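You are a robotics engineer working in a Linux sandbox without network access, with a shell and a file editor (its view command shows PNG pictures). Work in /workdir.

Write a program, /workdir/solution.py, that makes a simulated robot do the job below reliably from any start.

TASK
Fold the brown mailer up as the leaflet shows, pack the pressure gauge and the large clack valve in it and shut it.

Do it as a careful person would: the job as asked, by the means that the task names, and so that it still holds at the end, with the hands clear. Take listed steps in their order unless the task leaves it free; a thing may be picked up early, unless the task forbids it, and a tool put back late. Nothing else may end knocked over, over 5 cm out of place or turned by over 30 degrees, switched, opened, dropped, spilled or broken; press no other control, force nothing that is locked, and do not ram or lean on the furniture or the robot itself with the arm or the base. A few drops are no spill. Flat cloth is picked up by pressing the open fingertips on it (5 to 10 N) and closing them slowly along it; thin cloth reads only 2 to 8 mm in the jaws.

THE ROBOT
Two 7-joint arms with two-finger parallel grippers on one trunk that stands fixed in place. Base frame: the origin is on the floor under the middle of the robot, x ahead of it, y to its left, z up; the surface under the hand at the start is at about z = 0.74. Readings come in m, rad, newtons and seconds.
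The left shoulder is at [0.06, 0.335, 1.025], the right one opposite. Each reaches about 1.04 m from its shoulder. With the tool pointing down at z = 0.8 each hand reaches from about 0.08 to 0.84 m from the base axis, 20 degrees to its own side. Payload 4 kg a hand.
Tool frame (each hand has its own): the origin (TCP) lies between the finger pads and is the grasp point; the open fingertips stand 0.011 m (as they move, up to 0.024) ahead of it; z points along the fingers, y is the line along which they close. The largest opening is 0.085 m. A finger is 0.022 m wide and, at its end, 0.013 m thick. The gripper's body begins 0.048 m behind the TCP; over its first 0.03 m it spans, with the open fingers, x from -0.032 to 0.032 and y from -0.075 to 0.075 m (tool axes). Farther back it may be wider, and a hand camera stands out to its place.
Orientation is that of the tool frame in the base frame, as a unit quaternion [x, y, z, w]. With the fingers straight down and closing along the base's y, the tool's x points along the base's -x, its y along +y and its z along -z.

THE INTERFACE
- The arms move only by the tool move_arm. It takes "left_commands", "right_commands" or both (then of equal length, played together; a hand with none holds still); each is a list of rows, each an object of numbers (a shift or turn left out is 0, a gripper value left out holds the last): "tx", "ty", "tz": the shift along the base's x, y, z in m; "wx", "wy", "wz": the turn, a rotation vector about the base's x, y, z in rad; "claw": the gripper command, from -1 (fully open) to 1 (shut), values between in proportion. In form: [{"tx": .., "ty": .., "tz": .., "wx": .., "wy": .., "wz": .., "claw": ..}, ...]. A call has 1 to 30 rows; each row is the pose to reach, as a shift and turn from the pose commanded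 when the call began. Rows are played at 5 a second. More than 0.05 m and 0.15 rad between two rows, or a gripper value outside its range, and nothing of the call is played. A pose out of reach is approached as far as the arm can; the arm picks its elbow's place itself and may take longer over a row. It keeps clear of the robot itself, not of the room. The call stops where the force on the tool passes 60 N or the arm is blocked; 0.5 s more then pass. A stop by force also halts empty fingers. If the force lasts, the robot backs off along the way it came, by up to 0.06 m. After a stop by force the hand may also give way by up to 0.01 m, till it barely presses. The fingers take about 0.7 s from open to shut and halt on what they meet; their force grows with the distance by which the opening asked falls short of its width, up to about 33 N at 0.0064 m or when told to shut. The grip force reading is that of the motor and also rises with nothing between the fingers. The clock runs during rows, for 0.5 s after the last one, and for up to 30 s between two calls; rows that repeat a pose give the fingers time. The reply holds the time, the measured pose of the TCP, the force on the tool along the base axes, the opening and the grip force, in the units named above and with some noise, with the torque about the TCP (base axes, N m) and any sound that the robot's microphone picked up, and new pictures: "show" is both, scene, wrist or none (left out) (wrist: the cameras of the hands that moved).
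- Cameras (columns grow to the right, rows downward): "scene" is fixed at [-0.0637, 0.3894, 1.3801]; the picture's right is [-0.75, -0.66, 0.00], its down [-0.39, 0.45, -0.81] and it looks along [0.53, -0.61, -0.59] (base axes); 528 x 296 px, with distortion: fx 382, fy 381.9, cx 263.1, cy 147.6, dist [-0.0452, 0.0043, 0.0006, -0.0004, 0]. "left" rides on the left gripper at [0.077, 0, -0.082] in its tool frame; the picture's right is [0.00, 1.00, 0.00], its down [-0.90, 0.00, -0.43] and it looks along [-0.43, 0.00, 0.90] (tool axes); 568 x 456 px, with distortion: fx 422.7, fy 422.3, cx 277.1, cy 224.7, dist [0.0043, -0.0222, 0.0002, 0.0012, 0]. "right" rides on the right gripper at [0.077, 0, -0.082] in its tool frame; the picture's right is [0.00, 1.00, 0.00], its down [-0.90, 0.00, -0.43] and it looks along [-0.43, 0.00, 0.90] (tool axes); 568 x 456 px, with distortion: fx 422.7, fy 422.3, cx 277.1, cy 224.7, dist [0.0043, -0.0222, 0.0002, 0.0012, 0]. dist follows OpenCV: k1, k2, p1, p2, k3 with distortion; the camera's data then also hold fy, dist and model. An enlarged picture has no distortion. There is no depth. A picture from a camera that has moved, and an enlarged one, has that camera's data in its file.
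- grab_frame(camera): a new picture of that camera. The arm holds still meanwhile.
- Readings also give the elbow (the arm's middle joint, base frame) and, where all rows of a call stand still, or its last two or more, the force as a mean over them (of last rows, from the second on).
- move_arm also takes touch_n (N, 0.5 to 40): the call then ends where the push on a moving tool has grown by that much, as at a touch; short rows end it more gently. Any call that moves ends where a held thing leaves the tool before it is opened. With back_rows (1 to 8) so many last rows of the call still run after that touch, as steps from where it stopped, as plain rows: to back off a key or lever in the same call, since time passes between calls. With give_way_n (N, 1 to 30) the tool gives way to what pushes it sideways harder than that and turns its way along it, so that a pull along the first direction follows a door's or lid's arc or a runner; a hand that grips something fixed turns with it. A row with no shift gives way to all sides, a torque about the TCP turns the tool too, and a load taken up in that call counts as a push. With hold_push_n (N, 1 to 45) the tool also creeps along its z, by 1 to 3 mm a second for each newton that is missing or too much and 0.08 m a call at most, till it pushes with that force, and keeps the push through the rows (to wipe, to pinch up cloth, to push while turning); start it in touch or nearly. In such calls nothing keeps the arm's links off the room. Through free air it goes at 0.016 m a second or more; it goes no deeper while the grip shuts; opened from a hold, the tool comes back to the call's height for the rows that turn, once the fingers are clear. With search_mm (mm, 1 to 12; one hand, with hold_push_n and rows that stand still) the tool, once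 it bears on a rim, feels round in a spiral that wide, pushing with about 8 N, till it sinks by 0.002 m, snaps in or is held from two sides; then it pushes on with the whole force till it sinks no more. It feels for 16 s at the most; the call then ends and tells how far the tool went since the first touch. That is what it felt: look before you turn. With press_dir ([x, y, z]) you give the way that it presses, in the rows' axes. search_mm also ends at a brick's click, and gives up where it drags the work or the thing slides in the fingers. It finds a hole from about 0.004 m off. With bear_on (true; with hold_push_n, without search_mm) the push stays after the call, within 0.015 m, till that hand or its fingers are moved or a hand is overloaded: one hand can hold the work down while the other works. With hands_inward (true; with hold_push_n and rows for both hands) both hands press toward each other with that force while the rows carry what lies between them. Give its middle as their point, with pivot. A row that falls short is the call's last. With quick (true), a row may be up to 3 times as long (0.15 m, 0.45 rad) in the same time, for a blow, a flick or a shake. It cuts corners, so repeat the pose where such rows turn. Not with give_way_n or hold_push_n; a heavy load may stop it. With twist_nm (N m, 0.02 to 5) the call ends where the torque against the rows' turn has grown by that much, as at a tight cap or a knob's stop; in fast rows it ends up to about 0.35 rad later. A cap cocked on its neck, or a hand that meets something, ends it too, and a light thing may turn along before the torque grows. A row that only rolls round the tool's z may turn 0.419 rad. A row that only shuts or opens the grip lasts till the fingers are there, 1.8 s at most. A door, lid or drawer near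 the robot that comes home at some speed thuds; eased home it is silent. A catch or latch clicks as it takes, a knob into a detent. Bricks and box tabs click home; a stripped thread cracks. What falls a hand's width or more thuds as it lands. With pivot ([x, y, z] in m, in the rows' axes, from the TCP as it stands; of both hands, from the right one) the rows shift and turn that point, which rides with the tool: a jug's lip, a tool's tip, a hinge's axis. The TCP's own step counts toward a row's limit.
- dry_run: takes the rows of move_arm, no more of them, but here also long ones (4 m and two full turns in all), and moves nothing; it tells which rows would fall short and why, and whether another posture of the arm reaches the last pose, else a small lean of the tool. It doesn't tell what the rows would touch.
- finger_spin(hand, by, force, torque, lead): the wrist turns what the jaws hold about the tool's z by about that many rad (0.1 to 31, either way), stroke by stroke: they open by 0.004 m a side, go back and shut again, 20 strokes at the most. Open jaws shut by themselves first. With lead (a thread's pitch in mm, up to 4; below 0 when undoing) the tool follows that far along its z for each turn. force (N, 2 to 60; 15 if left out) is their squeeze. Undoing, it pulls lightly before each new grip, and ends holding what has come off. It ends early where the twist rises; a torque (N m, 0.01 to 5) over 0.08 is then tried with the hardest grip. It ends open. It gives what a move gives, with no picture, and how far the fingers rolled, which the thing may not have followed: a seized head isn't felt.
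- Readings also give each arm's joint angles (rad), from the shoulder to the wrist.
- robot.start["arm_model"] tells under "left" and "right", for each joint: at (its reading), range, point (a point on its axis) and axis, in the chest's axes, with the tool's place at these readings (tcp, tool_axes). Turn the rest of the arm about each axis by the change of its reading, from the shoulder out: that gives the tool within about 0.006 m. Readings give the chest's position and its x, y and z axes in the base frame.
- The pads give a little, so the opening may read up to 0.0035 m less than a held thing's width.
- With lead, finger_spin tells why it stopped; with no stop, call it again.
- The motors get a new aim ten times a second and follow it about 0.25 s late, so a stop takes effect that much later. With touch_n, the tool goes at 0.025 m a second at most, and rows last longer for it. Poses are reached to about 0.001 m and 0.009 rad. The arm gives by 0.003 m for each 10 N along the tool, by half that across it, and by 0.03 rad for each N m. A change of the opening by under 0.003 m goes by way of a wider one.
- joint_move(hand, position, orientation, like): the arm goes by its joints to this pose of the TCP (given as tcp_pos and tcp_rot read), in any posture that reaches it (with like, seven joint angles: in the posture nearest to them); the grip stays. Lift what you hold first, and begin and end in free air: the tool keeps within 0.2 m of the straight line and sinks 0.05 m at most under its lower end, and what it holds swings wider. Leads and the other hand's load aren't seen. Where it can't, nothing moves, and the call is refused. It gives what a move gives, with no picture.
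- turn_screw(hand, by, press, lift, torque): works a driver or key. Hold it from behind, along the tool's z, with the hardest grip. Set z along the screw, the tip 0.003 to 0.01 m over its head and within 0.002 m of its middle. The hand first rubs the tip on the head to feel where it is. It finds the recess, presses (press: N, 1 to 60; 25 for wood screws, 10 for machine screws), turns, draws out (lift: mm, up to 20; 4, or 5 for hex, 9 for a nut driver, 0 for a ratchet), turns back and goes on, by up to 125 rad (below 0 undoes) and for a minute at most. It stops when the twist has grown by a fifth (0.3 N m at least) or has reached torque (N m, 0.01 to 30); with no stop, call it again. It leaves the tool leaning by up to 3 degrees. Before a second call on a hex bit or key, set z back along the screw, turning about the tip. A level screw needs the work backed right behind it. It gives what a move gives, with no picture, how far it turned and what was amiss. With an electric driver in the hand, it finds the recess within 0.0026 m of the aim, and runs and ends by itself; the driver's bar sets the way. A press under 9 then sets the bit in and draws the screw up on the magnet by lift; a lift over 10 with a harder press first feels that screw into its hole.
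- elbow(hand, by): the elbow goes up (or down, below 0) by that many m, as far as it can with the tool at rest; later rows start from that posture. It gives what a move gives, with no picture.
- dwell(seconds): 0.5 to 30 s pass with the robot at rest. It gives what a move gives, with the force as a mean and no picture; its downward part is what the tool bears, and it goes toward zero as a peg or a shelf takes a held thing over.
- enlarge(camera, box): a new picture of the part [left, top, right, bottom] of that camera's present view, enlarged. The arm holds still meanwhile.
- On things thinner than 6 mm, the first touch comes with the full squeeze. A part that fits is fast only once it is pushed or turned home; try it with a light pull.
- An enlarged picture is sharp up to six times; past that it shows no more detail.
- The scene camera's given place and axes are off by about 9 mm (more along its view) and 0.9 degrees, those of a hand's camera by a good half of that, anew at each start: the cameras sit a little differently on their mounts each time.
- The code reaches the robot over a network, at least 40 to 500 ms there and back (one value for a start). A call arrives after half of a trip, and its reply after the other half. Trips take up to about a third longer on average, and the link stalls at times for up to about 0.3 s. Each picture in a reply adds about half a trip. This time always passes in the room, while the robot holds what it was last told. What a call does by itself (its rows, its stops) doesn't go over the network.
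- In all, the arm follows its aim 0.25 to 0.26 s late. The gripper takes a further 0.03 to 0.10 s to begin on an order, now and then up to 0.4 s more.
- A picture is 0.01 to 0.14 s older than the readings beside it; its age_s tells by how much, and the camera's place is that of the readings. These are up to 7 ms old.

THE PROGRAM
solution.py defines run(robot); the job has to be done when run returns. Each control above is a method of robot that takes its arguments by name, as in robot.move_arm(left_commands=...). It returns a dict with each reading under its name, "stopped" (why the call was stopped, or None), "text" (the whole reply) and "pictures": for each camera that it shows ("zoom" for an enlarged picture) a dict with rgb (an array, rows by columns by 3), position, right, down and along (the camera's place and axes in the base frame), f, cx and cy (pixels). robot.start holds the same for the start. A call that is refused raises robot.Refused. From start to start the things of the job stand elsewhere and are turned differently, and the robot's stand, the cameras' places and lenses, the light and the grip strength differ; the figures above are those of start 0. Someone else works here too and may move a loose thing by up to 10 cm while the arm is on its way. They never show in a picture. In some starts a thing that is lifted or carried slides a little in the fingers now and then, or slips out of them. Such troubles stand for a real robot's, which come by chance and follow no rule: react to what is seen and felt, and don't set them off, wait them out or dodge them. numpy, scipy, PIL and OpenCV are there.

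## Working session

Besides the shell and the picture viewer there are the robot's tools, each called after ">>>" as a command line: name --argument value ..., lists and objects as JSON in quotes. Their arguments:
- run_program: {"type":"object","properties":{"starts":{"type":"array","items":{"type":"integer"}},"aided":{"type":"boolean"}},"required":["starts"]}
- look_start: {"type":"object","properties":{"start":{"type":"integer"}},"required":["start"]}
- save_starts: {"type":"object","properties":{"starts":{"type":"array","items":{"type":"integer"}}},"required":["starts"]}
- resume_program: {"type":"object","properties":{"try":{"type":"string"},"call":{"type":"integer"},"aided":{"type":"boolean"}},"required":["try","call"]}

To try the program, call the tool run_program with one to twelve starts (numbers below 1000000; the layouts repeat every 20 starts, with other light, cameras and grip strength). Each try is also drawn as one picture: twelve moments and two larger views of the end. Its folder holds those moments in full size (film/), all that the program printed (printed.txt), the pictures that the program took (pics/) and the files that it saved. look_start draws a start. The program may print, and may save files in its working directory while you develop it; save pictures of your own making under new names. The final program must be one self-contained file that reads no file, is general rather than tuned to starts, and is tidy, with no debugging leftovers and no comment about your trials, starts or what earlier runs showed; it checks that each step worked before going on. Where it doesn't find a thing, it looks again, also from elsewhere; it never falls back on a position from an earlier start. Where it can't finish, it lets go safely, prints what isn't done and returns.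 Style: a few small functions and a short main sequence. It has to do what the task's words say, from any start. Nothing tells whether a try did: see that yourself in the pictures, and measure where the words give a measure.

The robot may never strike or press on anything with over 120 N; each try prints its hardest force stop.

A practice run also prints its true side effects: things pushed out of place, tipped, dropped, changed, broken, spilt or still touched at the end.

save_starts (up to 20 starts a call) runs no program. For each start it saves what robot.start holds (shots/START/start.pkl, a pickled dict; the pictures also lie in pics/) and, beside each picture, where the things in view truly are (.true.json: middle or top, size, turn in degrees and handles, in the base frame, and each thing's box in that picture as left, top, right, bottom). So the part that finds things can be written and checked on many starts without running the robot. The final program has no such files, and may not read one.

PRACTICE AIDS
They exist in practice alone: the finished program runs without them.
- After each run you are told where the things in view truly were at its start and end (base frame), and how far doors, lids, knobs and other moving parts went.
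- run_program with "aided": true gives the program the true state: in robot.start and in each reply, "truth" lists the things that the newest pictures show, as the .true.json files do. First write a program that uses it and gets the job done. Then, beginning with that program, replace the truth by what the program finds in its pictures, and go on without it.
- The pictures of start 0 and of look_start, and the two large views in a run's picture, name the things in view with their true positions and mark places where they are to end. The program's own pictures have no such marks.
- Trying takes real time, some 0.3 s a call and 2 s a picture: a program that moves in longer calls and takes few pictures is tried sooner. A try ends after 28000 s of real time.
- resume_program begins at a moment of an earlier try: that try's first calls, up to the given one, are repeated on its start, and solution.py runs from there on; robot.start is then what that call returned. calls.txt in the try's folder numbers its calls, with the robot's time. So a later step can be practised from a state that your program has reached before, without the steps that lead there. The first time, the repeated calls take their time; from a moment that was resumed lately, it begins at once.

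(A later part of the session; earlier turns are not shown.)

>>> run_program --starts '[106,86,66,97,99,95,96,98]' --aided true

```text
start 106: the program ran to its end; ended at 500 s after 199 calls; force stops 0; side effects: none; picture: runs/078_start106/film.png
truly, at the start (base frame, m): brown mailer middle [0.345, -0.204, 0.741], turned -68.0 degrees; pressure gauge middle [0.505, 0.028, 0.748], turned 154.0 degrees; brown mailer inside top [0.349, -0.203, 0.743], turned -68.0 degrees; large clack valve middle [0.445, 0.186, 0.749], turned -87.0 degrees; brown mailer right back ear middle [0.458, -0.269, 0.741], turned to 0.0 degrees (shut 90.0, open 0.0); brown mailer right wall top middle [0.4, -0.341, 0.741], turned to -0.0 degrees (shut 90.0, open 0.0); brown mailer right outer wall middle [0.388, -0.31, 0.741], turned to -0.0 degrees (shut 90.0, open 0.0); whistle bowl middle [0.477, 0.345, 0.799], turned -90.0 degrees; brown mailer right inner wall middle [0.413, -0.372, 0.741], turned to -0.0 degrees (shut 90.0, open 0.0); brown mailer right lid wing middle [0.531, -0.231, 0.741], turned to 0.0 degrees (shut 90.0, open 0.0); brown mailer right front ear middle [0.309, -0.329, 0.741], turned to -0.0 degrees (shut 90.0, open 0.0); brown mailer back wall middle [0.422, -0.174, 0.741], turned to -0.0 degrees (shut 90.0, open 0.0); brown mailer left lid wing middle [0.461, -0.056, 0.741], turned to 0.0 degrees (shut 90.0, open 0.0); brown mailer lid middle [0.496, -0.144, 0.741], turned to -0.0 degrees (shut 90.0, open 0.0); brown mailer front wall middle [0.27, -0.235, 0.741], turned to 0.0 degrees (shut 90.0, open 0.0); brown mailer tuck flap middle [0.567, -0.115, 0.741], turned to -0.0 degrees (shut 90.0, open 0.0)
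truly, at the end (base frame, m): brown mailer middle [0.379, -0.03, 0.741], turned -89.0 degrees; pressure gauge middle [0.525, 0.113, 0.748], turned 84.0 degrees; brown mailer inside top [0.383, -0.03, 0.743], turned -89.0 degrees; large clack valve middle [0.445, 0.186, 0.749], turned -87.0 degrees; brown mailer tuck flap middle [0.444, -0.029, 0.925], turned to 1.1 degrees (shut 90.0, open 0.0); brown mailer left lid wing middle [0.451, 0.065, 0.848], turned to -7.2 degrees (shut 90.0, open 0.0); brown mailer right lid wing middle [0.451, -0.123, 0.848], turned to 2.9 degrees (shut 90.0, open 0.0); brown mailer lid middle [0.45, -0.029, 0.848], turned to 24.8 degrees (shut 90.0, open 0.0); brown mailer left inner wall middle [0.378, 0.06, 0.805], turned to 54.2 degrees (shut 90.0, open 0.0); brown mailer right inner wall middle [0.382, -0.171, 0.797], turned to -3.9 degrees (shut 90.0, open 0.0); brown mailer left wall top middle [0.377, 0.089, 0.793], turned to 55.4 degrees (shut 90.0, open 0.0); brown mailer left back ear middle [0.419, 0.053, 0.777], turned to 83.0 degrees (shut 90.0, open 0.0); brown mailer left front ear middle [0.345, 0.051, 0.773], turned to 85.1 degrees (shut 90.0, open 0.0); brown mailer left outer wall middle [0.377, 0.072, 0.766], turned to 52.5 degrees (shut 90.0, open 0.0); brown mailer right wall top middle [0.382, -0.171, 0.764], turned to 74.3 degrees (shut 90.0, open 0.0); brown mailer right back ear middle [0.422, -0.112, 0.777], turned to 83.5 degrees (shut 90.0, open 0.0)
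truly, parts that move: brown mailer right back ear turns from 90 (shut) to 0 (open) degrees: 0 at the start, -27.1 to 147.1 on the way, 83.5 at the end; brown mailer right wall top turns from 90 (shut) to 0 (open) degrees: -0 at the start, -1.5 to 136 on the way, 74.3 at the end; brown mailer right outer wall turns from 90 (shut) to 0 (open) degrees: -0 at the start, -0 to 52.1 on the way, 18.6 at the end; brown mailer right inner wall turns from 90 (shut) to 0 (open) degrees: -0 at the start, -21.9 to 19.2 on the way, -3.9 at the end; brown mailer right lid wing turns from 90 (shut) to 0 (open) degrees: 0 at the start, 0 to 13.9 on the way, 2.9 at the end; brown mailer right front ear turns from 90 (shut) to 0 (open) degrees: -0 at the start, -25.9 to 149.6 on the way, 84.9 at the end; brown mailer back wall turns from 90 (shut) to 0 (open) degrees: -0 at the start, -0 to 147.7 on the way, 68.9 at the end; brown mailer left lid wing turns from 90 (shut) to 0 (open) degrees: 0 at the start, -7.2 to 13.1 on the way, -7.2 at the end
Trouble: latching the left side wall. Not done: fold the mailer up, pack the pressure gauge, pack the clack valve, fold the lid's flaps, shut the mailer

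start 86: the program ran to its end; ended at 565 s after 203 calls; force stops 0; side effects: none; picture: runs/078_start86/film.png
truly, at the start (base frame, m): brown mailer middle [0.345, -0.204, 0.741], turned -68.0 degrees; pressure gauge middle [0.505, 0.029, 0.748], turned 154.0 degrees; brown mailer inside top [0.349, -0.203, 0.743], turned -68.0 degrees; large clack valve middle [0.445, 0.187, 0.749], turned -87.0 degrees; brown mailer right inner wall middle [0.413, -0.372, 0.741], turned to -0.0 degrees (shut 90.0, open 0.0); brown mailer right wall top middle [0.401, -0.341, 0.741], turned to -0.0 degrees (shut 90.0, open 0.0); brown mailer right outer wall middle [0.388, -0.31, 0.741], turned to -0.0 degrees (shut 90.0, open 0.0); brown mailer right back ear middle [0.458, -0.269, 0.741], turned to 0.0 degrees (shut 90.0, open 0.0); brown mailer left back ear middle [0.382, -0.079, 0.741], turned to 0.0 degrees (shut 90.0, open 0.0); brown mailer left inner wall middle [0.278, -0.036, 0.741], turned to -0.0 degrees (shut 90.0, open 0.0); brown mailer left lid wing middle [0.461, -0.056, 0.741], turned to 0.0 degrees (shut 90.0, open 0.0); brown mailer left wall top middle [0.29, -0.067, 0.741], turned to -0.0 degrees (shut 90.0, open 0.0); brown mailer right lid wing middle [0.531, -0.231, 0.741], turned to 0.0 degrees (shut 90.0, open 0.0); green t-shirt middle [0.407, -0.609, 0.773]; brown mailer right front ear middle [0.309, -0.329, 0.741], turned to -0.0 degrees (shut 90.0, open 0.0); brown mailer left outer wall middle [0.303, -0.098, 0.741], turned to -0.0 degrees (shut 90.0, open 0.0)
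truly, at the end (base frame, m): brown mailer middle [0.389, -0.106, 0.741], turned -90.0 degrees; pressure gauge middle [0.532, 0.111, 0.748], turned 83.0 degrees; brown mailer inside top [0.393, -0.106, 0.743], turned -90.0 degrees; large clack valve middle [0.445, 0.187, 0.749], turned -87.0 degrees; brown mailer tuck flap middle [0.428, -0.106, 0.925], turned to 1.0 degrees (shut 90.0, open 0.0); brown mailer right lid wing middle [0.442, -0.2, 0.85], turned to 5.4 degrees (shut 90.0, open 0.0); brown mailer left lid wing middle [0.44, -0.012, 0.849], turned to 8.3 degrees (shut 90.0, open 0.0); brown mailer lid middle [0.443, -0.106, 0.85], turned to 23.9 degrees (shut 90.0, open 0.0); brown mailer right inner wall middle [0.389, -0.205, 0.813], turned to 52.1 degrees (shut 90.0, open 0.0); brown mailer right wall top middle [0.389, -0.228, 0.792], turned to 40.6 degrees (shut 90.0, open 0.0); brown mailer left inner wall middle [0.388, -0.012, 0.805], turned to 72.1 degrees (shut 90.0, open 0.0); brown mailer left wall top middle [0.388, 0.016, 0.793], turned to 38.3 degrees (shut 90.0, open 0.0); brown mailer right front ear middle [0.358, -0.188, 0.772], turned to 85.4 degrees (shut 90.0, open 0.0); brown mailer right back ear middle [0.425, -0.188, 0.775], turned to 84.1 degrees (shut 90.0, open 0.0); brown mailer right outer wall middle [0.389, -0.209, 0.765], turned to 50.1 degrees (shut 90.0, open 0.0); brown mailer front wall middle [0.335, -0.106, 0.772], turned to 86.2 degrees (shut 90.0, open 0.0)
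truly, parts that move: brown mailer right inner wall turns from 90 (shut) to 0 (open) degrees: -0 at the start, -0 to 79.4 on the way, 52.1 at the end; brown mailer right wall top turns from 90 (shut) to 0 (open) degrees: -0 at the start, -1.5 to 73.5 on the way, 40.6 at the end; brown mailer right outer wall turns from 90 (shut) to 0 (open) degrees: -0 at the start, -0.1 to 90.4 on the way, 50.1 at the end; brown mailer right back ear turns from 90 (shut) to 0 (open) degrees: 0 at the start, -20.8 to 146.4 on the way, 84.1 at the end; brown mailer left back ear turns from 90 (shut) to 0 (open) degrees: 0 at the start, -20.8 to 148.3 on the way, 84.4 at the end; brown mailer left inner wall turns from 90 (shut) to 0 (open) degrees: -0 at the start, -0 to 123.5 on the way, 72.1 at the end; brown mailer left lid wing turns from 90 (shut) to 0 (open) degrees: 0 at the start, 0 to 26.9 on the way, 8.3 at the end; brown mailer left wall top turns from 90 (shut) to 0 (open) degrees: -0 at the start, -1.1 to 76.8 on the way, 38.3 at the end
Trouble: latching the left side wall. Not done: fold the mailer up, pack the pressure gauge, pack the clack valve, fold the lid's flaps, shut the mailer

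start 66: the program ran to its end; ended at 507 s after 199 calls; force stops 0; side effects: none; picture: runs/078_start66/film.png
truly, at the start (base frame, m): brown mailer middle [0.345, -0.204, 0.741], turned -68.0 degrees; pressure gauge middle [0.505, 0.029, 0.748], turned 154.0 degrees; brown mailer inside top [0.349, -0.203, 0.743], turned -68.0 degrees; large clack valve middle [0.445, 0.187, 0.749], turned -87.0 degrees; whistle bowl middle [0.477, 0.345, 0.799], turned -90.0 degrees; brown mailer right back ear middle [0.458, -0.269, 0.741], turned to 0.0 degrees (shut 90.0, open 0.0); brown mailer right lid wing middle [0.531, -0.231, 0.741], turned to 0.0 degrees (shut 90.0, open 0.0); brown mailer left lid wing middle [0.461, -0.056, 0.741], turned to 0.0 degrees (shut 90.0, open 0.0); brown mailer right wall top middle [0.401, -0.341, 0.741], turned to -0.0 degrees (shut 90.0, open 0.0); brown mailer right outer wall middle [0.388, -0.31, 0.741], turned to -0.0 degrees (shut 90.0, open 0.0); brown mailer right inner wall middle [0.413, -0.372, 0.741], turned to -0.0 degrees (shut 90.0, open 0.0); brown mailer back wall middle [0.422, -0.173, 0.741], turned to -0.0 degrees (shut 90.0, open 0.0); brown mailer lid middle [0.496, -0.143, 0.741], turned to -0.0 degrees (shut 90.0, open 0.0); brown mailer tuck flap middle [0.567, -0.115, 0.741], turned to -0.0 degrees (shut 90.0, open 0.0); brown mailer left back ear middle [0.382, -0.079, 0.741], turned to 0.0 degrees (shut 90.0, open 0.0); mailer leaflet middle [0.773, -0.165, 0.873], turned -93.0 degrees
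truly, at the end (base frame, m): brown mailer middle [0.408, -0.041, 0.741], turned -88.0 degrees; pressure gauge middle [0.531, 0.11, 0.748], turned 82.0 degrees; brown mailer inside top [0.412, -0.041, 0.743], turned -88.0 degrees; large clack valve middle [0.445, 0.187, 0.749], turned -87.0 degrees; brown mailer tuck flap middle [0.438, -0.04, 0.925], turned to 1.0 degrees (shut 90.0, open 0.0); brown mailer right lid wing middle [0.457, -0.133, 0.85], turned to 8.2 degrees (shut 90.0, open 0.0); brown mailer left lid wing middle [0.45, 0.055, 0.85], turned to 7.3 degrees (shut 90.0, open 0.0); brown mailer lid middle [0.456, -0.039, 0.85], turned to 21.6 degrees (shut 90.0, open 0.0); brown mailer right inner wall middle [0.412, -0.137, 0.809], turned to 54.7 degrees (shut 90.0, open 0.0); brown mailer left inner wall middle [0.405, 0.051, 0.804], turned to 75.2 degrees (shut 90.0, open 0.0); brown mailer right wall top middle [0.413, -0.164, 0.791], turned to 47.3 degrees (shut 90.0, open 0.0); brown mailer left wall top middle [0.403, 0.08, 0.793], turned to 38.1 degrees (shut 90.0, open 0.0); brown mailer right front ear middle [0.379, -0.124, 0.773], turned to 86.0 degrees (shut 90.0, open 0.0); brown mailer left front ear middle [0.372, 0.039, 0.773], turned to 85.9 degrees (shut 90.0, open 0.0); brown mailer left back ear middle [0.438, 0.042, 0.773], turned to 83.6 degrees (shut 90.0, open 0.0); brown mailer right outer wall middle [0.413, -0.144, 0.765], turned to 49.3 degrees (shut 90.0, open 0.0)
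truly, parts that move: brown mailer right back ear turns from 90 (shut) to 0 (open) degrees: 0 at the start, -26.5 to 148.4 on the way, 84.1 at the end; brown mailer right lid wing turns from 90 (shut) to 0 (open) degrees: 0 at the start, 0 to 26.4 on the way, 8.2 at the end; brown mailer left lid wing turns from 90 (shut) to 0 (open) degrees: 0 at the start, 0 to 24.3 on the way, 7.3 at the end; brown mailer right wall top turns from 90 (shut) to 0 (open) degrees: -0 at the start, -0.9 to 74.4 on the way, 47.3 at the end; brown mailer right outer wall turns from 90 (shut) to 0 (open) degrees: -0 at the start, -0 to 92.6 on the way, 49.3 at the end; brown mailer right inner wall turns from 90 (shut) to 0 (open) degrees: -0 at the start, -0 to 99.8 on the way, 54.7 at the end; brown mailer back wall turns from 90 (shut) to 0 (open) degrees: -0 at the start, -0 to 147.5 on the way, 82 at the end; brown mailer lid turns from 90 (shut) to 0 (open) degrees: -0 at the start, -1 to 45 on the way, 21.6 at the end
Trouble: the arm was stopped: stopped in row 4 (left hand): the arm was blocked; the commanded pose is now the measured one. Not done: fold the mailer up, pack the pressure gauge, pack the clack valve, fold the lid's flaps, shut the mailer

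start 97: the program ran to its end; ended at 581 s after 213 calls; force stops 0; side effects: mailer left side is still touched; mailer left inner is still touched; picture: runs/078_start97/film.png
truly, at the start (base frame, m): brown mailer middle [0.461, -0.058, 0.741], turned 178.0 degrees; pressure gauge middle [0.38, 0.209, 0.748], turned -45.0 degrees; brown mailer inside top [0.461, -0.062, 0.743], turned 178.0 degrees; large clack valve middle [0.545, 0.113, 0.749], turned 165.0 degrees; whistle bowl middle [0.527, 0.345, 0.799], turned -90.0 degrees; brown mailer back wall middle [0.459, -0.141, 0.741], turned to -0.0 degrees (shut 90.0, open 0.0); whistle disc middle [0.459, 0.343, 0.758], turned -90.0 degrees; brown mailer lid middle [0.456, -0.221, 0.741], turned to -0.0 degrees (shut 90.0, open 0.0); brown mailer right back ear middle [0.356, -0.136, 0.741], turned to 0.0 degrees (shut 90.0, open 0.0); brown mailer right lid wing middle [0.362, -0.218, 0.741], turned to 0.0 degrees (shut 90.0, open 0.0); whistle bell middle [0.533, 0.415, 0.773], turned -90.0 degrees; copper washer middle [0.463, 0.4, 0.759], turned -90.0 degrees; brown mailer tuck flap middle [0.453, -0.297, 0.741], turned to -0.0 degrees (shut 90.0, open 0.0); brown mailer left lid wing middle [0.55, -0.224, 0.741], turned to 0.0 degrees (shut 90.0, open 0.0); brown mailer left back ear middle [0.561, -0.142, 0.741], turned to 0.0 degrees (shut 90.0, open 0.0); brown mailer right outer wall middle [0.347, -0.055, 0.741], turned to -0.0 degrees (shut 90.0, open 0.0)
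truly, at the end (base frame, m): brown mailer middle [0.362, -0.01, 0.941], turned -124.0 degrees; pressure gauge middle [0.38, 0.209, 0.748], turned -45.0 degrees; brown mailer inside top [0.365, -0.011, 0.939], turned -124.0 degrees; large clack valve middle [0.55, 0.159, 0.749], turned 0.0 degrees; brown mailer left front ear middle [0.402, 0.041, 1.006], turned to 88.9 degrees (shut 90.0, open 0.0); brown mailer left wall top middle [0.442, 0.02, 1.003], turned to 46.0 degrees (shut 90.0, open 0.0); brown mailer left outer wall middle [0.424, 0.04, 0.984], turned to 86.7 degrees (shut 90.0, open 0.0); brown mailer left inner wall middle [0.419, 0.013, 0.985], turned to 92.6 degrees (shut 90.0, open 0.0); brown mailer left back ear middle [0.452, 0.027, 0.954], turned to 87.9 degrees (shut 90.0, open 0.0); brown mailer lid middle [0.468, -0.084, 0.948], turned to 25.4 degrees (shut 90.0, open 0.0); brown mailer tuck flap middle [0.508, -0.128, 0.995], turned to 1.0 degrees (shut 90.0, open 0.0); brown mailer right inner wall middle [0.346, -0.134, 0.954], turned to 51.4 degrees (shut 90.0, open 0.0); brown mailer right lid wing middle [0.413, -0.156, 0.926], turned to 18.6 degrees (shut 90.0, open 0.0); brown mailer front wall middle [0.344, -0.019, 1.0], turned to 85.1 degrees (shut 90.0, open 0.0); brown mailer left lid wing middle [0.511, -0.009, 0.981], turned to 23.6 degrees (shut 90.0, open 0.0); brown mailer right front ear middle [0.314, -0.088, 0.96], turned to 84.5 degrees (shut 90.0, open 0.0)
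truly, parts that move: brown mailer back wall turns from 90 (shut) to 0 (open) degrees: -0 at the start, -0.1 to 144.2 on the way, 66.3 at the end; brown mailer lid turns from 90 (shut) to 0 (open) degrees: -0 at the start, -0.4 to 60.4 on the way, 25.4 at the end; brown mailer right back ear turns from 90 (shut) to 0 (open) degrees: 0 at the start, -17.8 to 147.3 on the way, 82.5 at the end; brown mailer right lid wing turns from 90 (shut) to 0 (open) degrees: 0 at the start, 0 to 18.6 on the way, 18.6 at the end; brown mailer tuck flap turns from 90 (shut) to 0 (open) degrees: -0 at the start, -0 to 3.1 on the way, 1 at the end; brown mailer left lid wing turns from 90 (shut) to 0 (open) degrees: 0 at the start, 0 to 23.6 on the way, 23.6 at the end; brown mailer left back ear turns from 90 (shut) to 0 (open) degrees: 0 at the start, -17.8 to 145.8 on the way, 87.9 at the end; brown mailer right outer wall turns from 90 (shut) to 0 (open) degrees: -0 at the start, -0.1 to 90.4 on the way, 50.4 at the end
Trouble: the arm was stopped: stopped in row 5 (right hand): the arm was blocked; the commanded pose is now the measured one. Not done: fold the mailer up, pack the pressure gauge, pack the clack valve, fold the lid's flaps, shut the mailer

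start 99: the program ran to its end; ended at 512 s after 201 calls; force stops 0; side effects: none; picture: runs/078_start99/film.png
truly, at the start (base frame, m): brown mailer middle [0.379, -0.126, 0.741], turned -103.0 degrees; pressure gauge middle [0.532, 0.273, 0.748], turned -160.0 degrees; brown mailer inside top [0.383, -0.127, 0.743], turned -103.0 degrees; large clack valve middle [0.506, 0.15, 0.749], turned 0.0 degrees; brown mailer back wall middle [0.459, -0.145, 0.741], turned to -0.0 degrees (shut 90.0, open 0.0); brown mailer right back ear middle [0.434, -0.244, 0.741], turned to 0.0 degrees (shut 90.0, open 0.0); brown mailer right outer wall middle [0.353, -0.237, 0.741], turned to -0.0 degrees (shut 90.0, open 0.0); brown mailer left inner wall middle [0.421, 0.05, 0.741], turned to -0.0 degrees (shut 90.0, open 0.0); brown mailer lid middle [0.537, -0.164, 0.741], turned to -0.0 degrees (shut 90.0, open 0.0); brown mailer right lid wing middle [0.515, -0.256, 0.741], turned to 0.0 degrees (shut 90.0, open 0.0); brown mailer right wall top middle [0.345, -0.27, 0.741], turned to -0.0 degrees (shut 90.0, open 0.0); whistle bowl middle [0.527, 0.395, 0.799], turned -90.0 degrees; brown mailer left back ear middle [0.481, -0.045, 0.741], turned to 0.0 degrees (shut 90.0, open 0.0); brown mailer front wall middle [0.3, -0.107, 0.741], turned to 0.0 degrees (shut 90.0, open 0.0); brown mailer left wall top middle [0.414, 0.018, 0.741], turned to -0.0 degrees (shut 90.0, open 0.0); brown mailer right front ear middle [0.277, -0.207, 0.741], turned to -0.0 degrees (shut 90.0, open 0.0)
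truly, at the end (base frame, m): brown mailer middle [0.432, -0.104, 0.741], turned -90.0 degrees; pressure gauge middle [0.532, 0.273, 0.748], turned -160.0 degrees; brown mailer inside top [0.436, -0.104, 0.743], turned -90.0 degrees; large clack valve middle [0.539, 0.169, 0.749], turned 1.0 degrees; brown mailer tuck flap middle [0.46, -0.104, 0.923], turned to -1.2 degrees (shut 90.0, open 0.0); brown mailer right lid wing middle [0.476, -0.198, 0.849], turned to 9.1 degrees (shut 90.0, open 0.0); brown mailer left lid wing middle [0.479, -0.01, 0.849], turned to 3.3 degrees (shut 90.0, open 0.0); brown mailer lid middle [0.48, -0.104, 0.85], turned to 25.8 degrees (shut 90.0, open 0.0); brown mailer right inner wall middle [0.432, -0.202, 0.814], turned to 47.3 degrees (shut 90.0, open 0.0); brown mailer left inner wall middle [0.432, -0.007, 0.809], turned to 70.1 degrees (shut 90.0, open 0.0); brown mailer right wall top middle [0.432, -0.226, 0.792], turned to 44.3 degrees (shut 90.0, open 0.0); brown mailer left wall top middle [0.432, 0.019, 0.792], turned to 31.6 degrees (shut 90.0, open 0.0); brown mailer right front ear middle [0.401, -0.185, 0.772], turned to 85.2 degrees (shut 90.0, open 0.0); brown mailer right outer wall middle [0.432, -0.207, 0.765], turned to 50.3 degrees (shut 90.0, open 0.0); brown mailer front wall middle [0.378, -0.104, 0.772], turned to 86.1 degrees (shut 90.0, open 0.0); brown mailer left outer wall middle [0.432, -0.001, 0.765], turned to 50.7 degrees (shut 90.0, open 0.0)
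truly, parts that move: brown mailer back wall turns from 90 (shut) to 0 (open) degrees: -0 at the start, -0.1 to 146.3 on the way, 80.1 at the end; brown mailer right back ear turns from 90 (shut) to 0 (open) degrees: 0 at the start, -23.2 to 146.6 on the way, 83.4 at the end; brown mailer right outer wall turns from 90 (shut) to 0 (open) degrees: -0 at the start, -0.1 to 90 on the way, 50.3 at the end; brown mailer left inner wall turns from 90 (shut) to 0 (open) degrees: -0 at the start, -0 to 122.9 on the way, 70.1 at the end; brown mailer lid turns from 90 (shut) to 0 (open) degrees: -0 at the start, -0.7 to 44.2 on the way, 25.8 at the end; brown mailer right lid wing turns from 90 (shut) to 0 (open) degrees: 0 at the start, 0 to 23.6 on the way, 9.1 at the end; brown mailer right wall top turns from 90 (shut) to 0 (open) degrees: -0 at the start, -1.6 to 78.5 on the way, 44.3 at the end; brown mailer left back ear turns from 90 (shut) to 0 (open) degrees: 0 at the start, -23.2 to 146.9 on the way, 83.5 at the end
Trouble: latching the left side wall. Not done: fold the mailer up, pack the pressure gauge, pack the clack valve, fold the lid's flaps, shut the mailer

start 95: the program ran to its end; ended at 857 s after 310 calls; force stops 0; side effects: none; picture: runs/078_start95/film.png
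truly, at the start (base frame, m): brown mailer middle [0.47, -0.014, 0.741], turned -147.0 degrees; pressure gauge middle [0.364, 0.204, 0.748], turned -159.0 degrees; brown mailer inside top [0.472, -0.017, 0.743], turned -147.0 degrees; large clack valve middle [0.505, 0.202, 0.749], turned -108.0 degrees; whistle bowl middle [0.477, 0.345, 0.799], turned -90.0 degrees; whistle bell middle [0.483, 0.415, 0.773], turned -90.0 degrees; spacer sleeve middle [0.483, 0.48, 0.771], turned -90.0 degrees; brown mailer lid middle [0.558, -0.15, 0.741], turned to -0.0 degrees (shut 90.0, open 0.0); copper washer middle [0.413, 0.4, 0.759], turned -90.0 degrees; whistle disc middle [0.409, 0.343, 0.758], turned -90.0 degrees; brown mailer back wall middle [0.515, -0.083, 0.741], turned to -0.0 degrees (shut 90.0, open 0.0); brown mailer right lid wing middle [0.479, -0.202, 0.741], turned to 0.0 degrees (shut 90.0, open 0.0); brown mailer right back ear middle [0.428, -0.137, 0.741], turned to 0.0 degrees (shut 90.0, open 0.0); valve bonnet middle [0.413, 0.465, 0.768], turned -90.0 degrees; brown mailer tuck flap middle [0.6, -0.215, 0.741], turned to -0.0 degrees (shut 90.0, open 0.0); brown mailer left lid wing middle [0.638, -0.099, 0.741], turned to 0.0 degrees (shut 90.0, open 0.0)
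truly, at the end (base frame, m): brown mailer middle [0.407, -0.131, 0.741], turned -90.0 degrees; brown mailer left wall top middle [0.407, -0.051, 0.803], turned to 83.6 degrees (shut 90.0, open 0.0); brown mailer left outer wall middle [0.407, -0.048, 0.772], turned to 89.5 degrees (shut 90.0, open 0.0); brown mailer left lid wing middle [0.414, -0.06, 0.778], turned to 90.8 degrees (shut 90.0, open 0.0); brown mailer left inner wall middle [0.407, -0.055, 0.774], turned to 95.7 degrees (shut 90.0, open 0.0); brown mailer left back ear middle [0.438, -0.051, 0.772], turned to 89.4 degrees (shut 90.0, open 0.0); brown mailer lid middle [0.412, -0.131, 0.8], turned to 95.9 degrees (shut 90.0, open 0.0); brown mailer tuck flap middle [0.36, -0.131, 0.771], turned to 83.1 degrees (shut 90.0, open 0.0); brown mailer back wall middle [0.46, -0.132, 0.772], turned to 86.5 degrees (shut 90.0, open 0.0); brown mailer front wall middle [0.353, -0.131, 0.772], turned to 86.5 degrees (shut 90.0, open 0.0); brown mailer right wall top middle [0.406, -0.211, 0.803], turned to 88.5 degrees (shut 90.0, open 0.0); brown mailer right front ear middle [0.375, -0.211, 0.772], turned to 89.4 degrees (shut 90.0, open 0.0); brown mailer right outer wall middle [0.406, -0.215, 0.772], turned to 89.5 degrees (shut 90.0, open 0.0); brown mailer right lid wing middle [0.412, -0.203, 0.778], turned to 89.9 degrees (shut 90.0, open 0.0); brown mailer right inner wall middle [0.406, -0.208, 0.773], turned to 90.8 degrees (shut 90.0, open 0.0); green t-shirt middle [0.407, -0.609, 0.773]
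truly, parts that move: brown mailer lid turns from 90 (shut) to 0 (open) degrees: -0 at the start, -1.1 to 96 on the way, 95.9 at the end; brown mailer back wall turns from 90 (shut) to 0 (open) degrees: -0 at the start, -0.2 to 148.3 on the way, 86.5 at the end; brown mailer right lid wing turns from 90 (shut) to 0 (open) degrees: 0 at the start, 0 to 155.1 on the way, 89.9 at the end; brown mailer right back ear turns from 90 (shut) to 0 (open) degrees: 0 at the start, -27.8 to 153 on the way, 89.4 at the end; brown mailer tuck flap turns from 90 (shut) to 0 (open) degrees: -0 at the start, -0 to 110.2 on the way, 83.1 at the end; brown mailer left lid wing turns from 90 (shut) to 0 (open) degrees: 0 at the start, 0 to 172 on the way, 90.8 at the end; brown mailer left back ear turns from 90 (shut) to 0 (open) degrees: 0 at the start, -27.8 to 151.5 on the way, 89.4 at the end; brown mailer right outer wall turns from 90 (shut) to 0 (open) degrees: -0 at the start, -0.1 to 90.4 on the way, 89.5 at the end
The mailer is folded, packed and shut.

start 96: the program ran to its end; ended at 594 s after 206 calls; force stops 0; side effects: mailer left side is still touched; mailer left inner is still touched; picture: runs/078_start96/film.png
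truly, at the start (base frame, m): brown mailer middle [0.507, 0.086, 0.741], turned -159.0 degrees; pressure gauge middle [0.309, 0.223, 0.748], turned -138.0 degrees; brown mailer inside top [0.509, 0.082, 0.743], turned -159.0 degrees; large clack valve middle [0.415, 0.283, 0.749], turned -162.0 degrees; brown mailer right back ear middle [0.441, -0.026, 0.741], turned to 0.0 degrees (shut 90.0, open 0.0); brown mailer right lid wing middle [0.478, -0.1, 0.741], turned to 0.0 degrees (shut 90.0, open 0.0); brown mailer back wall middle [0.537, 0.009, 0.741], turned to -0.0 degrees (shut 90.0, open 0.0); brown mailer lid middle [0.566, -0.065, 0.741], turned to -0.0 degrees (shut 90.0, open 0.0); brown mailer right outer wall middle [0.401, 0.045, 0.741], turned to -0.0 degrees (shut 90.0, open 0.0); brown mailer right wall top middle [0.369, 0.032, 0.741], turned to -0.0 degrees (shut 90.0, open 0.0); brown mailer right inner wall middle [0.339, 0.021, 0.741], turned to -0.0 degrees (shut 90.0, open 0.0); brown mailer tuck flap middle [0.594, -0.137, 0.741], turned to -0.0 degrees (shut 90.0, open 0.0); brown mailer right front ear middle [0.383, 0.124, 0.741], turned to -0.0 degrees (shut 90.0, open 0.0); brown mailer left lid wing middle [0.654, -0.031, 0.741], turned to 0.0 degrees (shut 90.0, open 0.0); brown mailer left back ear middle [0.632, 0.048, 0.741], turned to 0.0 degrees (shut 90.0, open 0.0); brown mailer front wall middle [0.478, 0.162, 0.741], turned to 0.0 degrees (shut 90.0, open 0.0)
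truly, at the end (base frame, m): brown mailer middle [0.35, 0.01, 0.941], turned -128.0 degrees; pressure gauge middle [0.309, 0.223, 0.748], turned -138.0 degrees; brown mailer inside top [0.353, 0.008, 0.938], turned -128.0 degrees; large clack valve middle [0.415, 0.283, 0.749], turned -162.0 degrees; brown mailer left front ear middle [0.403, 0.054, 1.001], turned to 88.7 degrees (shut 90.0, open 0.0); brown mailer left wall top middle [0.442, 0.034, 0.99], turned to 42.1 degrees (shut 90.0, open 0.0); brown mailer left outer wall middle [0.421, 0.055, 0.976], turned to 85.3 degrees (shut 90.0, open 0.0); brown mailer left inner wall middle [0.417, 0.024, 0.977], turned to 89.3 degrees (shut 90.0, open 0.0); brown mailer left back ear middle [0.442, 0.044, 0.94], turned to 87.2 degrees (shut 90.0, open 0.0); brown mailer front wall middle [0.343, -0.004, 1.001], turned to 85.6 degrees (shut 90.0, open 0.0); brown mailer right inner wall middle [0.334, -0.113, 0.947], turned to 51.5 degrees (shut 90.0, open 0.0); brown mailer tuck flap middle [0.508, -0.116, 0.944], turned to 1.0 degrees (shut 90.0, open 0.0); brown mailer lid middle [0.456, -0.067, 0.917], turned to 17.7 degrees (shut 90.0, open 0.0); brown mailer right lid wing middle [0.399, -0.138, 0.896], turned to 5.0 degrees (shut 90.0, open 0.0); brown mailer left lid wing middle [0.51, 0.005, 0.945], turned to 13.4 degrees (shut 90.0, open 0.0); brown mailer right wall top middle [0.307, -0.116, 0.932], turned to 39.9 degrees (shut 90.0, open 0.0)
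truly, parts that move: brown mailer right back ear turns from 90 (shut) to 0 (open) degrees: 0 at the start, -27.1 to 146.2 on the way, 82.8 at the end; brown mailer right lid wing turns from 90 (shut) to 0 (open) degrees: 0 at the start, -0.2 to 18.8 on the way, 5 at the end; brown mailer back wall turns from 90 (shut) to 0 (open) degrees: -0 at the start, -0.2 to 147.7 on the way, 66.6 at the end; brown mailer lid turns from 90 (shut) to 0 (open) degrees: -0 at the start, -1 to 46.2 on the way, 17.7 at the end; brown mailer right outer wall turns from 90 (shut) to 0 (open) degrees: -0 at the start, -0.1 to 90.4 on the way, 52 at the end; brown mailer right wall top turns from 90 (shut) to 0 (open) degrees: -0 at the start, -1.5 to 76 on the way, 39.9 at the end; brown mailer right inner wall turns from 90 (shut) to 0 (open) degrees: -0 at the start, -0 to 97.1 on the way, 51.5 at the end; brown mailer tuck flap turns from 90 (shut) to 0 (open) degrees: -0 at the start, -0 to 3 on the way, 1 at the end
Trouble: the arm was stopped: stopped in row 5 (right hand): the arm was blocked; the commanded pose is now the measured one. Not done: fold the mailer up, pack the pressure gauge, pack the clack valve, fold the lid's flaps, shut the mailer

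start 98: the program ran to its end; ended at 370 s after 157 calls; force stops 1, the hardest at 60 N; side effects: none; picture: runs/078_start98/film.png
truly, at the start (base frame, m): brown mailer middle [0.506, -0.248, 0.741], turned 6.0 degrees; pressure gauge middle [0.479, 0.139, 0.748], turned -64.0 degrees; brown mailer inside top [0.506, -0.244, 0.743], turned 6.0 degrees; large clack valve middle [0.556, 0.101, 0.749], turned -138.0 degrees; brown mailer front wall middle [0.515, -0.33, 0.741], turned to 0.0 degrees (shut 90.0, open 0.0); brown mailer right front ear middle [0.617, -0.318, 0.741], turned to -0.0 degrees (shut 90.0, open 0.0); brown mailer left front ear middle [0.413, -0.339, 0.741], turned to -0.0 degrees (shut 90.0, open 0.0); brown mailer right outer wall middle [0.62, -0.237, 0.741], turned to -0.0 degrees (shut 90.0, open 0.0); brown mailer left outer wall middle [0.393, -0.26, 0.741], turned to -0.0 degrees (shut 90.0, open 0.0); brown mailer right wall top middle [0.653, -0.233, 0.741], turned to -0.0 degrees (shut 90.0, open 0.0); brown mailer back wall middle [0.498, -0.167, 0.741], turned to -0.0 degrees (shut 90.0, open 0.0); brown mailer tuck flap middle [0.482, -0.011, 0.741], turned to -0.0 degrees (shut 90.0, open 0.0); whistle bowl middle [0.527, 0.245, 0.799], turned -90.0 degrees; brown mailer left wall top middle [0.359, -0.264, 0.741], turned to -0.0 degrees (shut 90.0, open 0.0); brown mailer right inner wall middle [0.686, -0.23, 0.741], turned to -0.0 degrees (shut 90.0, open 0.0); brown mailer right back ear middle [0.6, -0.158, 0.741], turned to 0.0 degrees (shut 90.0, open 0.0)
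truly, at the end (base frame, m): brown mailer middle [0.424, -0.121, 0.742], turned -90.0 degrees; pressure gauge middle [0.289, 0.139, 0.748], turned -90.0 degrees; brown mailer inside top [0.428, -0.121, 0.743], turned -90.0 degrees; large clack valve middle [0.595, 0.145, 0.749], turned -179.0 degrees; brown mailer tuck flap middle [0.424, -0.121, 0.886], turned to -22.7 degrees (shut 90.0, open 0.0); brown mailer lid middle [0.471, -0.121, 0.828], turned to 78.5 degrees (shut 90.0, open 0.0); brown mailer left lid wing middle [0.472, -0.027, 0.828], turned to -1.3 degrees (shut 90.0, open 0.0); brown mailer right lid wing middle [0.471, -0.215, 0.828], turned to -1.3 degrees (shut 90.0, open 0.0); brown mailer back wall middle [0.492, -0.121, 0.768], turned to 58.2 degrees (shut 90.0, open 0.0); brown mailer left back ear middle [0.491, -0.019, 0.766], turned to 0.5 degrees (shut 90.0, open 0.0); brown mailer left front ear middle [0.359, -0.018, 0.767], turned to -11.5 degrees (shut 90.0, open 0.0); brown mailer front wall middle [0.362, -0.121, 0.77], turned to 70.0 degrees (shut 90.0, open 0.0); brown mailer left inner wall middle [0.425, 0.06, 0.742], turned to 0.6 degrees (shut 90.0, open 0.0); brown mailer left wall top middle [0.425, 0.027, 0.742], turned to -0.3 degrees (shut 90.0, open 0.0); brown mailer left outer wall middle [0.424, -0.007, 0.742], turned to 0.0 degrees (shut 90.0, open 0.0); brown mailer right back ear middle [0.49, -0.224, 0.766], turned to 0.1 degrees (shut 90.0, open 0.0)
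truly, parts that move: brown mailer front wall turns from 90 (shut) to 0 (open) degrees: 0 at the start, -0.1 to 147 on the way, 70 at the end; brown mailer right front ear turns from 90 (shut) to 0 (open) degrees: -0 at the start, -27.9 to 0.1 on the way, -12.9 at the end; brown mailer left front ear turns from 90 (shut) to 0 (open) degrees: -0 at the start, -27.9 to 0.1 on the way, -11.5 at the end; brown mailer right outer wall turns from 90 (shut) to 0 (open) degrees: -0 at the start, -0 to 2.5 on the way, 0.2 at the end; brown mailer left outer wall turns from 90 (shut) to 0 (open) degrees: -0 at the start, -0.7 to 4.9 on the way, 0 at the end; brown mailer right wall top turns from 90 (shut) to 0 (open) degrees: -0 at the start, -0 to 0.3 on the way, 0.2 at the end; brown mailer back wall turns from 90 (shut) to 0 (open) degrees: -0 at the start, -0.2 to 106.5 on the way, 58.2 at the end; brown mailer tuck flap turns from 90 (shut) to 0 (open) degrees: -0 at the start, -24.1 to 3.2 on the way, -22.7 at the end
Trouble: the arm was stopped: stopped in row 2 (right hand): the force on the tool passed its limit at 60 N (the readings are from after the stop); the commanded pose is now the measured one. Not done: fold the mailer up, pack the pressure gauge, pack the clack valve, fold the lid's flaps, shut the mailer
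```

```bash
cd /workdir; for d in runs/078_*; do echo == $d; cat $d/probe.txt; echo; done; python3 dev/log.py 078_start99 'raise_back' 'B L T F' | cut -c1-160 | sed -n '9,22p'
```

```text
== runs/078_start106
98 f1,0 B=91 L=9 T=3 |102 f1,-1 B=95 L=9 T=3 |106 f1,1 B=99 L=8 T=3 |108 f1,-0 B=103 L=7 T=2 |109.5 f1,-1 B=105 L=6 T=2 |111 f-0,0 B=107 L=6 T=2 |113 f-2,6 B=89 L=38 T=2 |115 f-1,1 B=87 L=48 T=1 |117 f0,1 B=94 L=44 T=1 |120 f1,1 B=101 L=44 T=1 |123 f0,4 B=110 L=44 T=1 |128 f-4,9 B=126 L=31 T=1 |over f5,12 B=148 L=7 T=1 |off f0,-1 B=90 L=22 T=1 |

== runs/078_start66
98 f1,0 B=91 L=9 T=3 |102 f1,-1 B=96 L=8 T=3 |106 f1,-0 B=100 L=8 T=3 |108 f1,0 B=103 L=7 T=2 |109.5 f1,-0 B=106 L=6 T=2 |111 f1,-1 B=107 L=6 T=2 |113 f-2,6 B=89 L=39 T=2 |115 f0,1 B=88 L=45 T=1 |117 f0,0 B=95 L=42 T=1 |120 f1,0 B=102 L=41 T=1 |123 f-0,3 B=112 L=40 T=1 |128 f-5,10 B=127 L=30 T=1 |over f4,12 B=148 L=7 T=1 |off f0,1 B=90 L=22 T=1 |

== runs/078_start86
98 f0,-0 B=90 L=9 T=3 |102 f2,0 B=95 L=9 T=3 |106 f1,0 B=99 L=8 T=3 |108 f0,0 B=102 L=7 T=2 |109.5 f0,1 B=105 L=6 T=2 |111 f1,0 B=107 L=6 T=2 |113 f-1,6 B=89 L=36 T=2 |115 f-1,2 B=74 L=64 T=2 |117 f0,0 B=90 L=48 T=1 |120 f1,1 B=99 L=45 T=1 |123 f0,3 B=109 L=45 T=1 |128 f-4,7 B=125 L=32 T=1 |over f4,12 B=145 L=10 T=1 |off f-0,-1 B=89 L=26 T=1 |

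== runs/078_start95
98 f0,1 B=91 L=9 T=3 |102 f1,-1 B=96 L=8 T=3 |106 f0,-0 B=100 L=8 T=3 |108 f1,-1 B=104 L=7 T=2 |109.5 f1,1 B=106 L=6 T=2 |111 f1,0 B=108 L=6 T=2 |113 f1,1 B=109 L=7 T=1 |115 f1,0 B=112 L=6 T=1 |117 f0,1 B=115 L=5 T=1 |120 f2,0 B=118 L=5 T=1 |123 f-0,2 B=123 L=4 T=1 |128 f-3,6 B=128 L=2 T=1 |over f4,9 B=148 L=1 T=1 |off f1,0 B=88 L=1 T=1 |
open f1,1 L=8 T=61 |66 f2,3 L=60 T=61 |in f-1,3 L=75 T=61 |press f3,10 L=86 T=32 |attempt 0 False False f-0,0 L=52 T=48 |attempt 1 True f-0,0 L=96 T=83 |
== runs/078_start96
98 f0,1 B=92 L=9 T=3 |102 f0,0 B=95 L=9 T=3 |106 f-0,1 B=100 L=8 T=3 |108 f0,1 B=104 L=6 T=2 |109.5 f1,0 B=105 L=6 T=2 |111 f1,1 B=107 L=6 T=2 |113 f-1,7 B=89 L=38 T=2 |115 f1,1 B=88 L=46 T=1 |117 f1,2 B=95 L=42 T=1 |120 f-1,1 B=103 L=41 T=1 |123 f-0,3 B=112 L=40 T=1 |128 f-5,9 B=128 L=30 T=1 |over f5,13 B=148 L=6 T=1 |off f1,-0 B=90 L=21 T=1 |

== runs/078_start97
98 f0,-1 B=90 L=9 T=3 |102 f0,1 B=94 L=9 T=3 |106 f0,0 B=99 L=8 T=3 |108 f0,1 B=102 L=7 T=2 |109.5 f0,1 B=105 L=6 T=2 |111 f1,0 B=107 L=6 T=2 |113 f-4,12 B=98 L=22 T=2 |115 f-1,3 B=76 L=60 T=2 |117 f0,1 B=85 L=53 T=1 |120 f0,1 B=96 L=49 T=1 |123 f-0,2 B=104 L=52 T=1 |128 f0,3 B=123 L=35 T=1 |over f4,10 B=144 L=12 T=1 |off f0,0 B=88 L=28 T=1 |

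== runs/078_start98
98 f1,-2 B=90 L=10 T=3 |102 f1,0 B=94 L=9 T=3 |106 f-0,-0 B=99 L=9 T=3 |108 f-0,0 B=102 L=7 T=2 |109.5 f1,-1 B=105 L=6 T=2 |111 f1,1 B=106 L=6 T=2 |113 f-1,4 B=82 L=47 T=2 |115 f-1,3 B=69 L=71 T=2 |117 f-0,0 B=77 L=67 T=1 |120 f0,0 B=87 L=66 T=1 |123 f-1,4 B=88 L=85 T=1 |128 f6,26 B=70 L=108 T=-9 |
== runs/078_start99
98 f1,1 B=91 L=9 T=3 |102 f2,1 B=95 L=8 T=3 |106 f1,1 B=100 L=8 T=3 |108 f0,1 B=103 L=7 T=2 |109.5 f1,1 B=105 L=6 T=2 |111 f0,1 B=108 L=6 T=2 |113 f-2,5 B=88 L=40 T=2 |115 f-0,-1 B=89 L=44 T=1 |117 f1,1 B=95 L=41 T=1 |120 f1,2 B=102 L=42 T=1 |123 f0,2 B=111 L=41 T=1 |128 f-3,8 B=126 L=30 T=1 |over f4,11 B=146 L=8 T=1 |off f-0,-1 B=89 L=23 T=1 |

102 t252 raise_back:1187 R -41,79,202.4 g0.0 f0,0,0 e-1,-2,0 | T=3 L=10 F=87 B=78 box0,-3,-0.6
103 t253 raise_back:1187 R -36,34,204.2 g0.0 f0,1,1 e1,-2,-1 | T=3 L=9 F=87 B=91 box0,-3,-0.6
104 t255 raise_back:1189 R -35,20,201.7 g0.0 f0,2,1 | T=3 L=8 F=87 B=95 box0,-3,-0.6
105 t256 raise_back:1189 R -34,5,198.5 g0.0 f-1,1,1 e0,-2,0 | T=3 L=8 F=87 B=100 box0,-3,-0.6
106 t258 raise_back:1189 R -33,3,181.2 g0.0 f1,0,1 e-1,-3,-1 | T=2 L=7 B=103 F=87 box0,-3,-0.6
107 t260 raise_back:1189 R -32,3,168.8 g0.0 f0,1,1 e0,-2,-1 | T=2 L=6 B=105 F=87 box0,-3,-0.6
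108 t261 raise_back:1189 R -33,2,155.9 g0.0 f-1,0,1 e-1,-2,-1 | T=2 L=6 B=108 F=87 box0,-3,-0.6
109 t263 raise_back:1189 R -32,3,141.9 g0.0 f-1,-2,5 e-1,-3,2 | T=2 L=40 B=88 F=87 box0,-3,-0.6
110 t265 raise_back:1189 R -31,4,125.1 g0.0 f1,0,-1 e-1,-2,-1 | T=1 L=44 B=89 F=87 box0,-3,-0.6
111 t267 raise_back:1189 R -31,6,110.6 g0.0 f-1,1,1 e-2,-2,-1 | L=41 T=1 B=95 F=87 box0,-3,-0.6
112 t269 raise_back:1189 R -30,11,90.9 g0.0 f-1,1,2 e-2,-2,0 | L=42 T=1 B=102 F=87 box0,-3,-0.6
113 t271 raise_back:1189 R -28,16,71.5 g0.0 f-1,0,2 e-2,-3,1 | L=41 B=111 F=87 T=1 box0,-3,-0.6
114 t273 raise_back:1189 R -26,24,50.8 g0.0 f1,-3,8 e-1,-4,2 | B=126 L=30 F=87 T=1 box0,-3,-0.6
115 t275 overbend:756 R -23,24,33.5 g0.0 f1,6,11 e-1,3,6 | B=140 L=19 F=85 T=1 box-1,-3,-0.6
```

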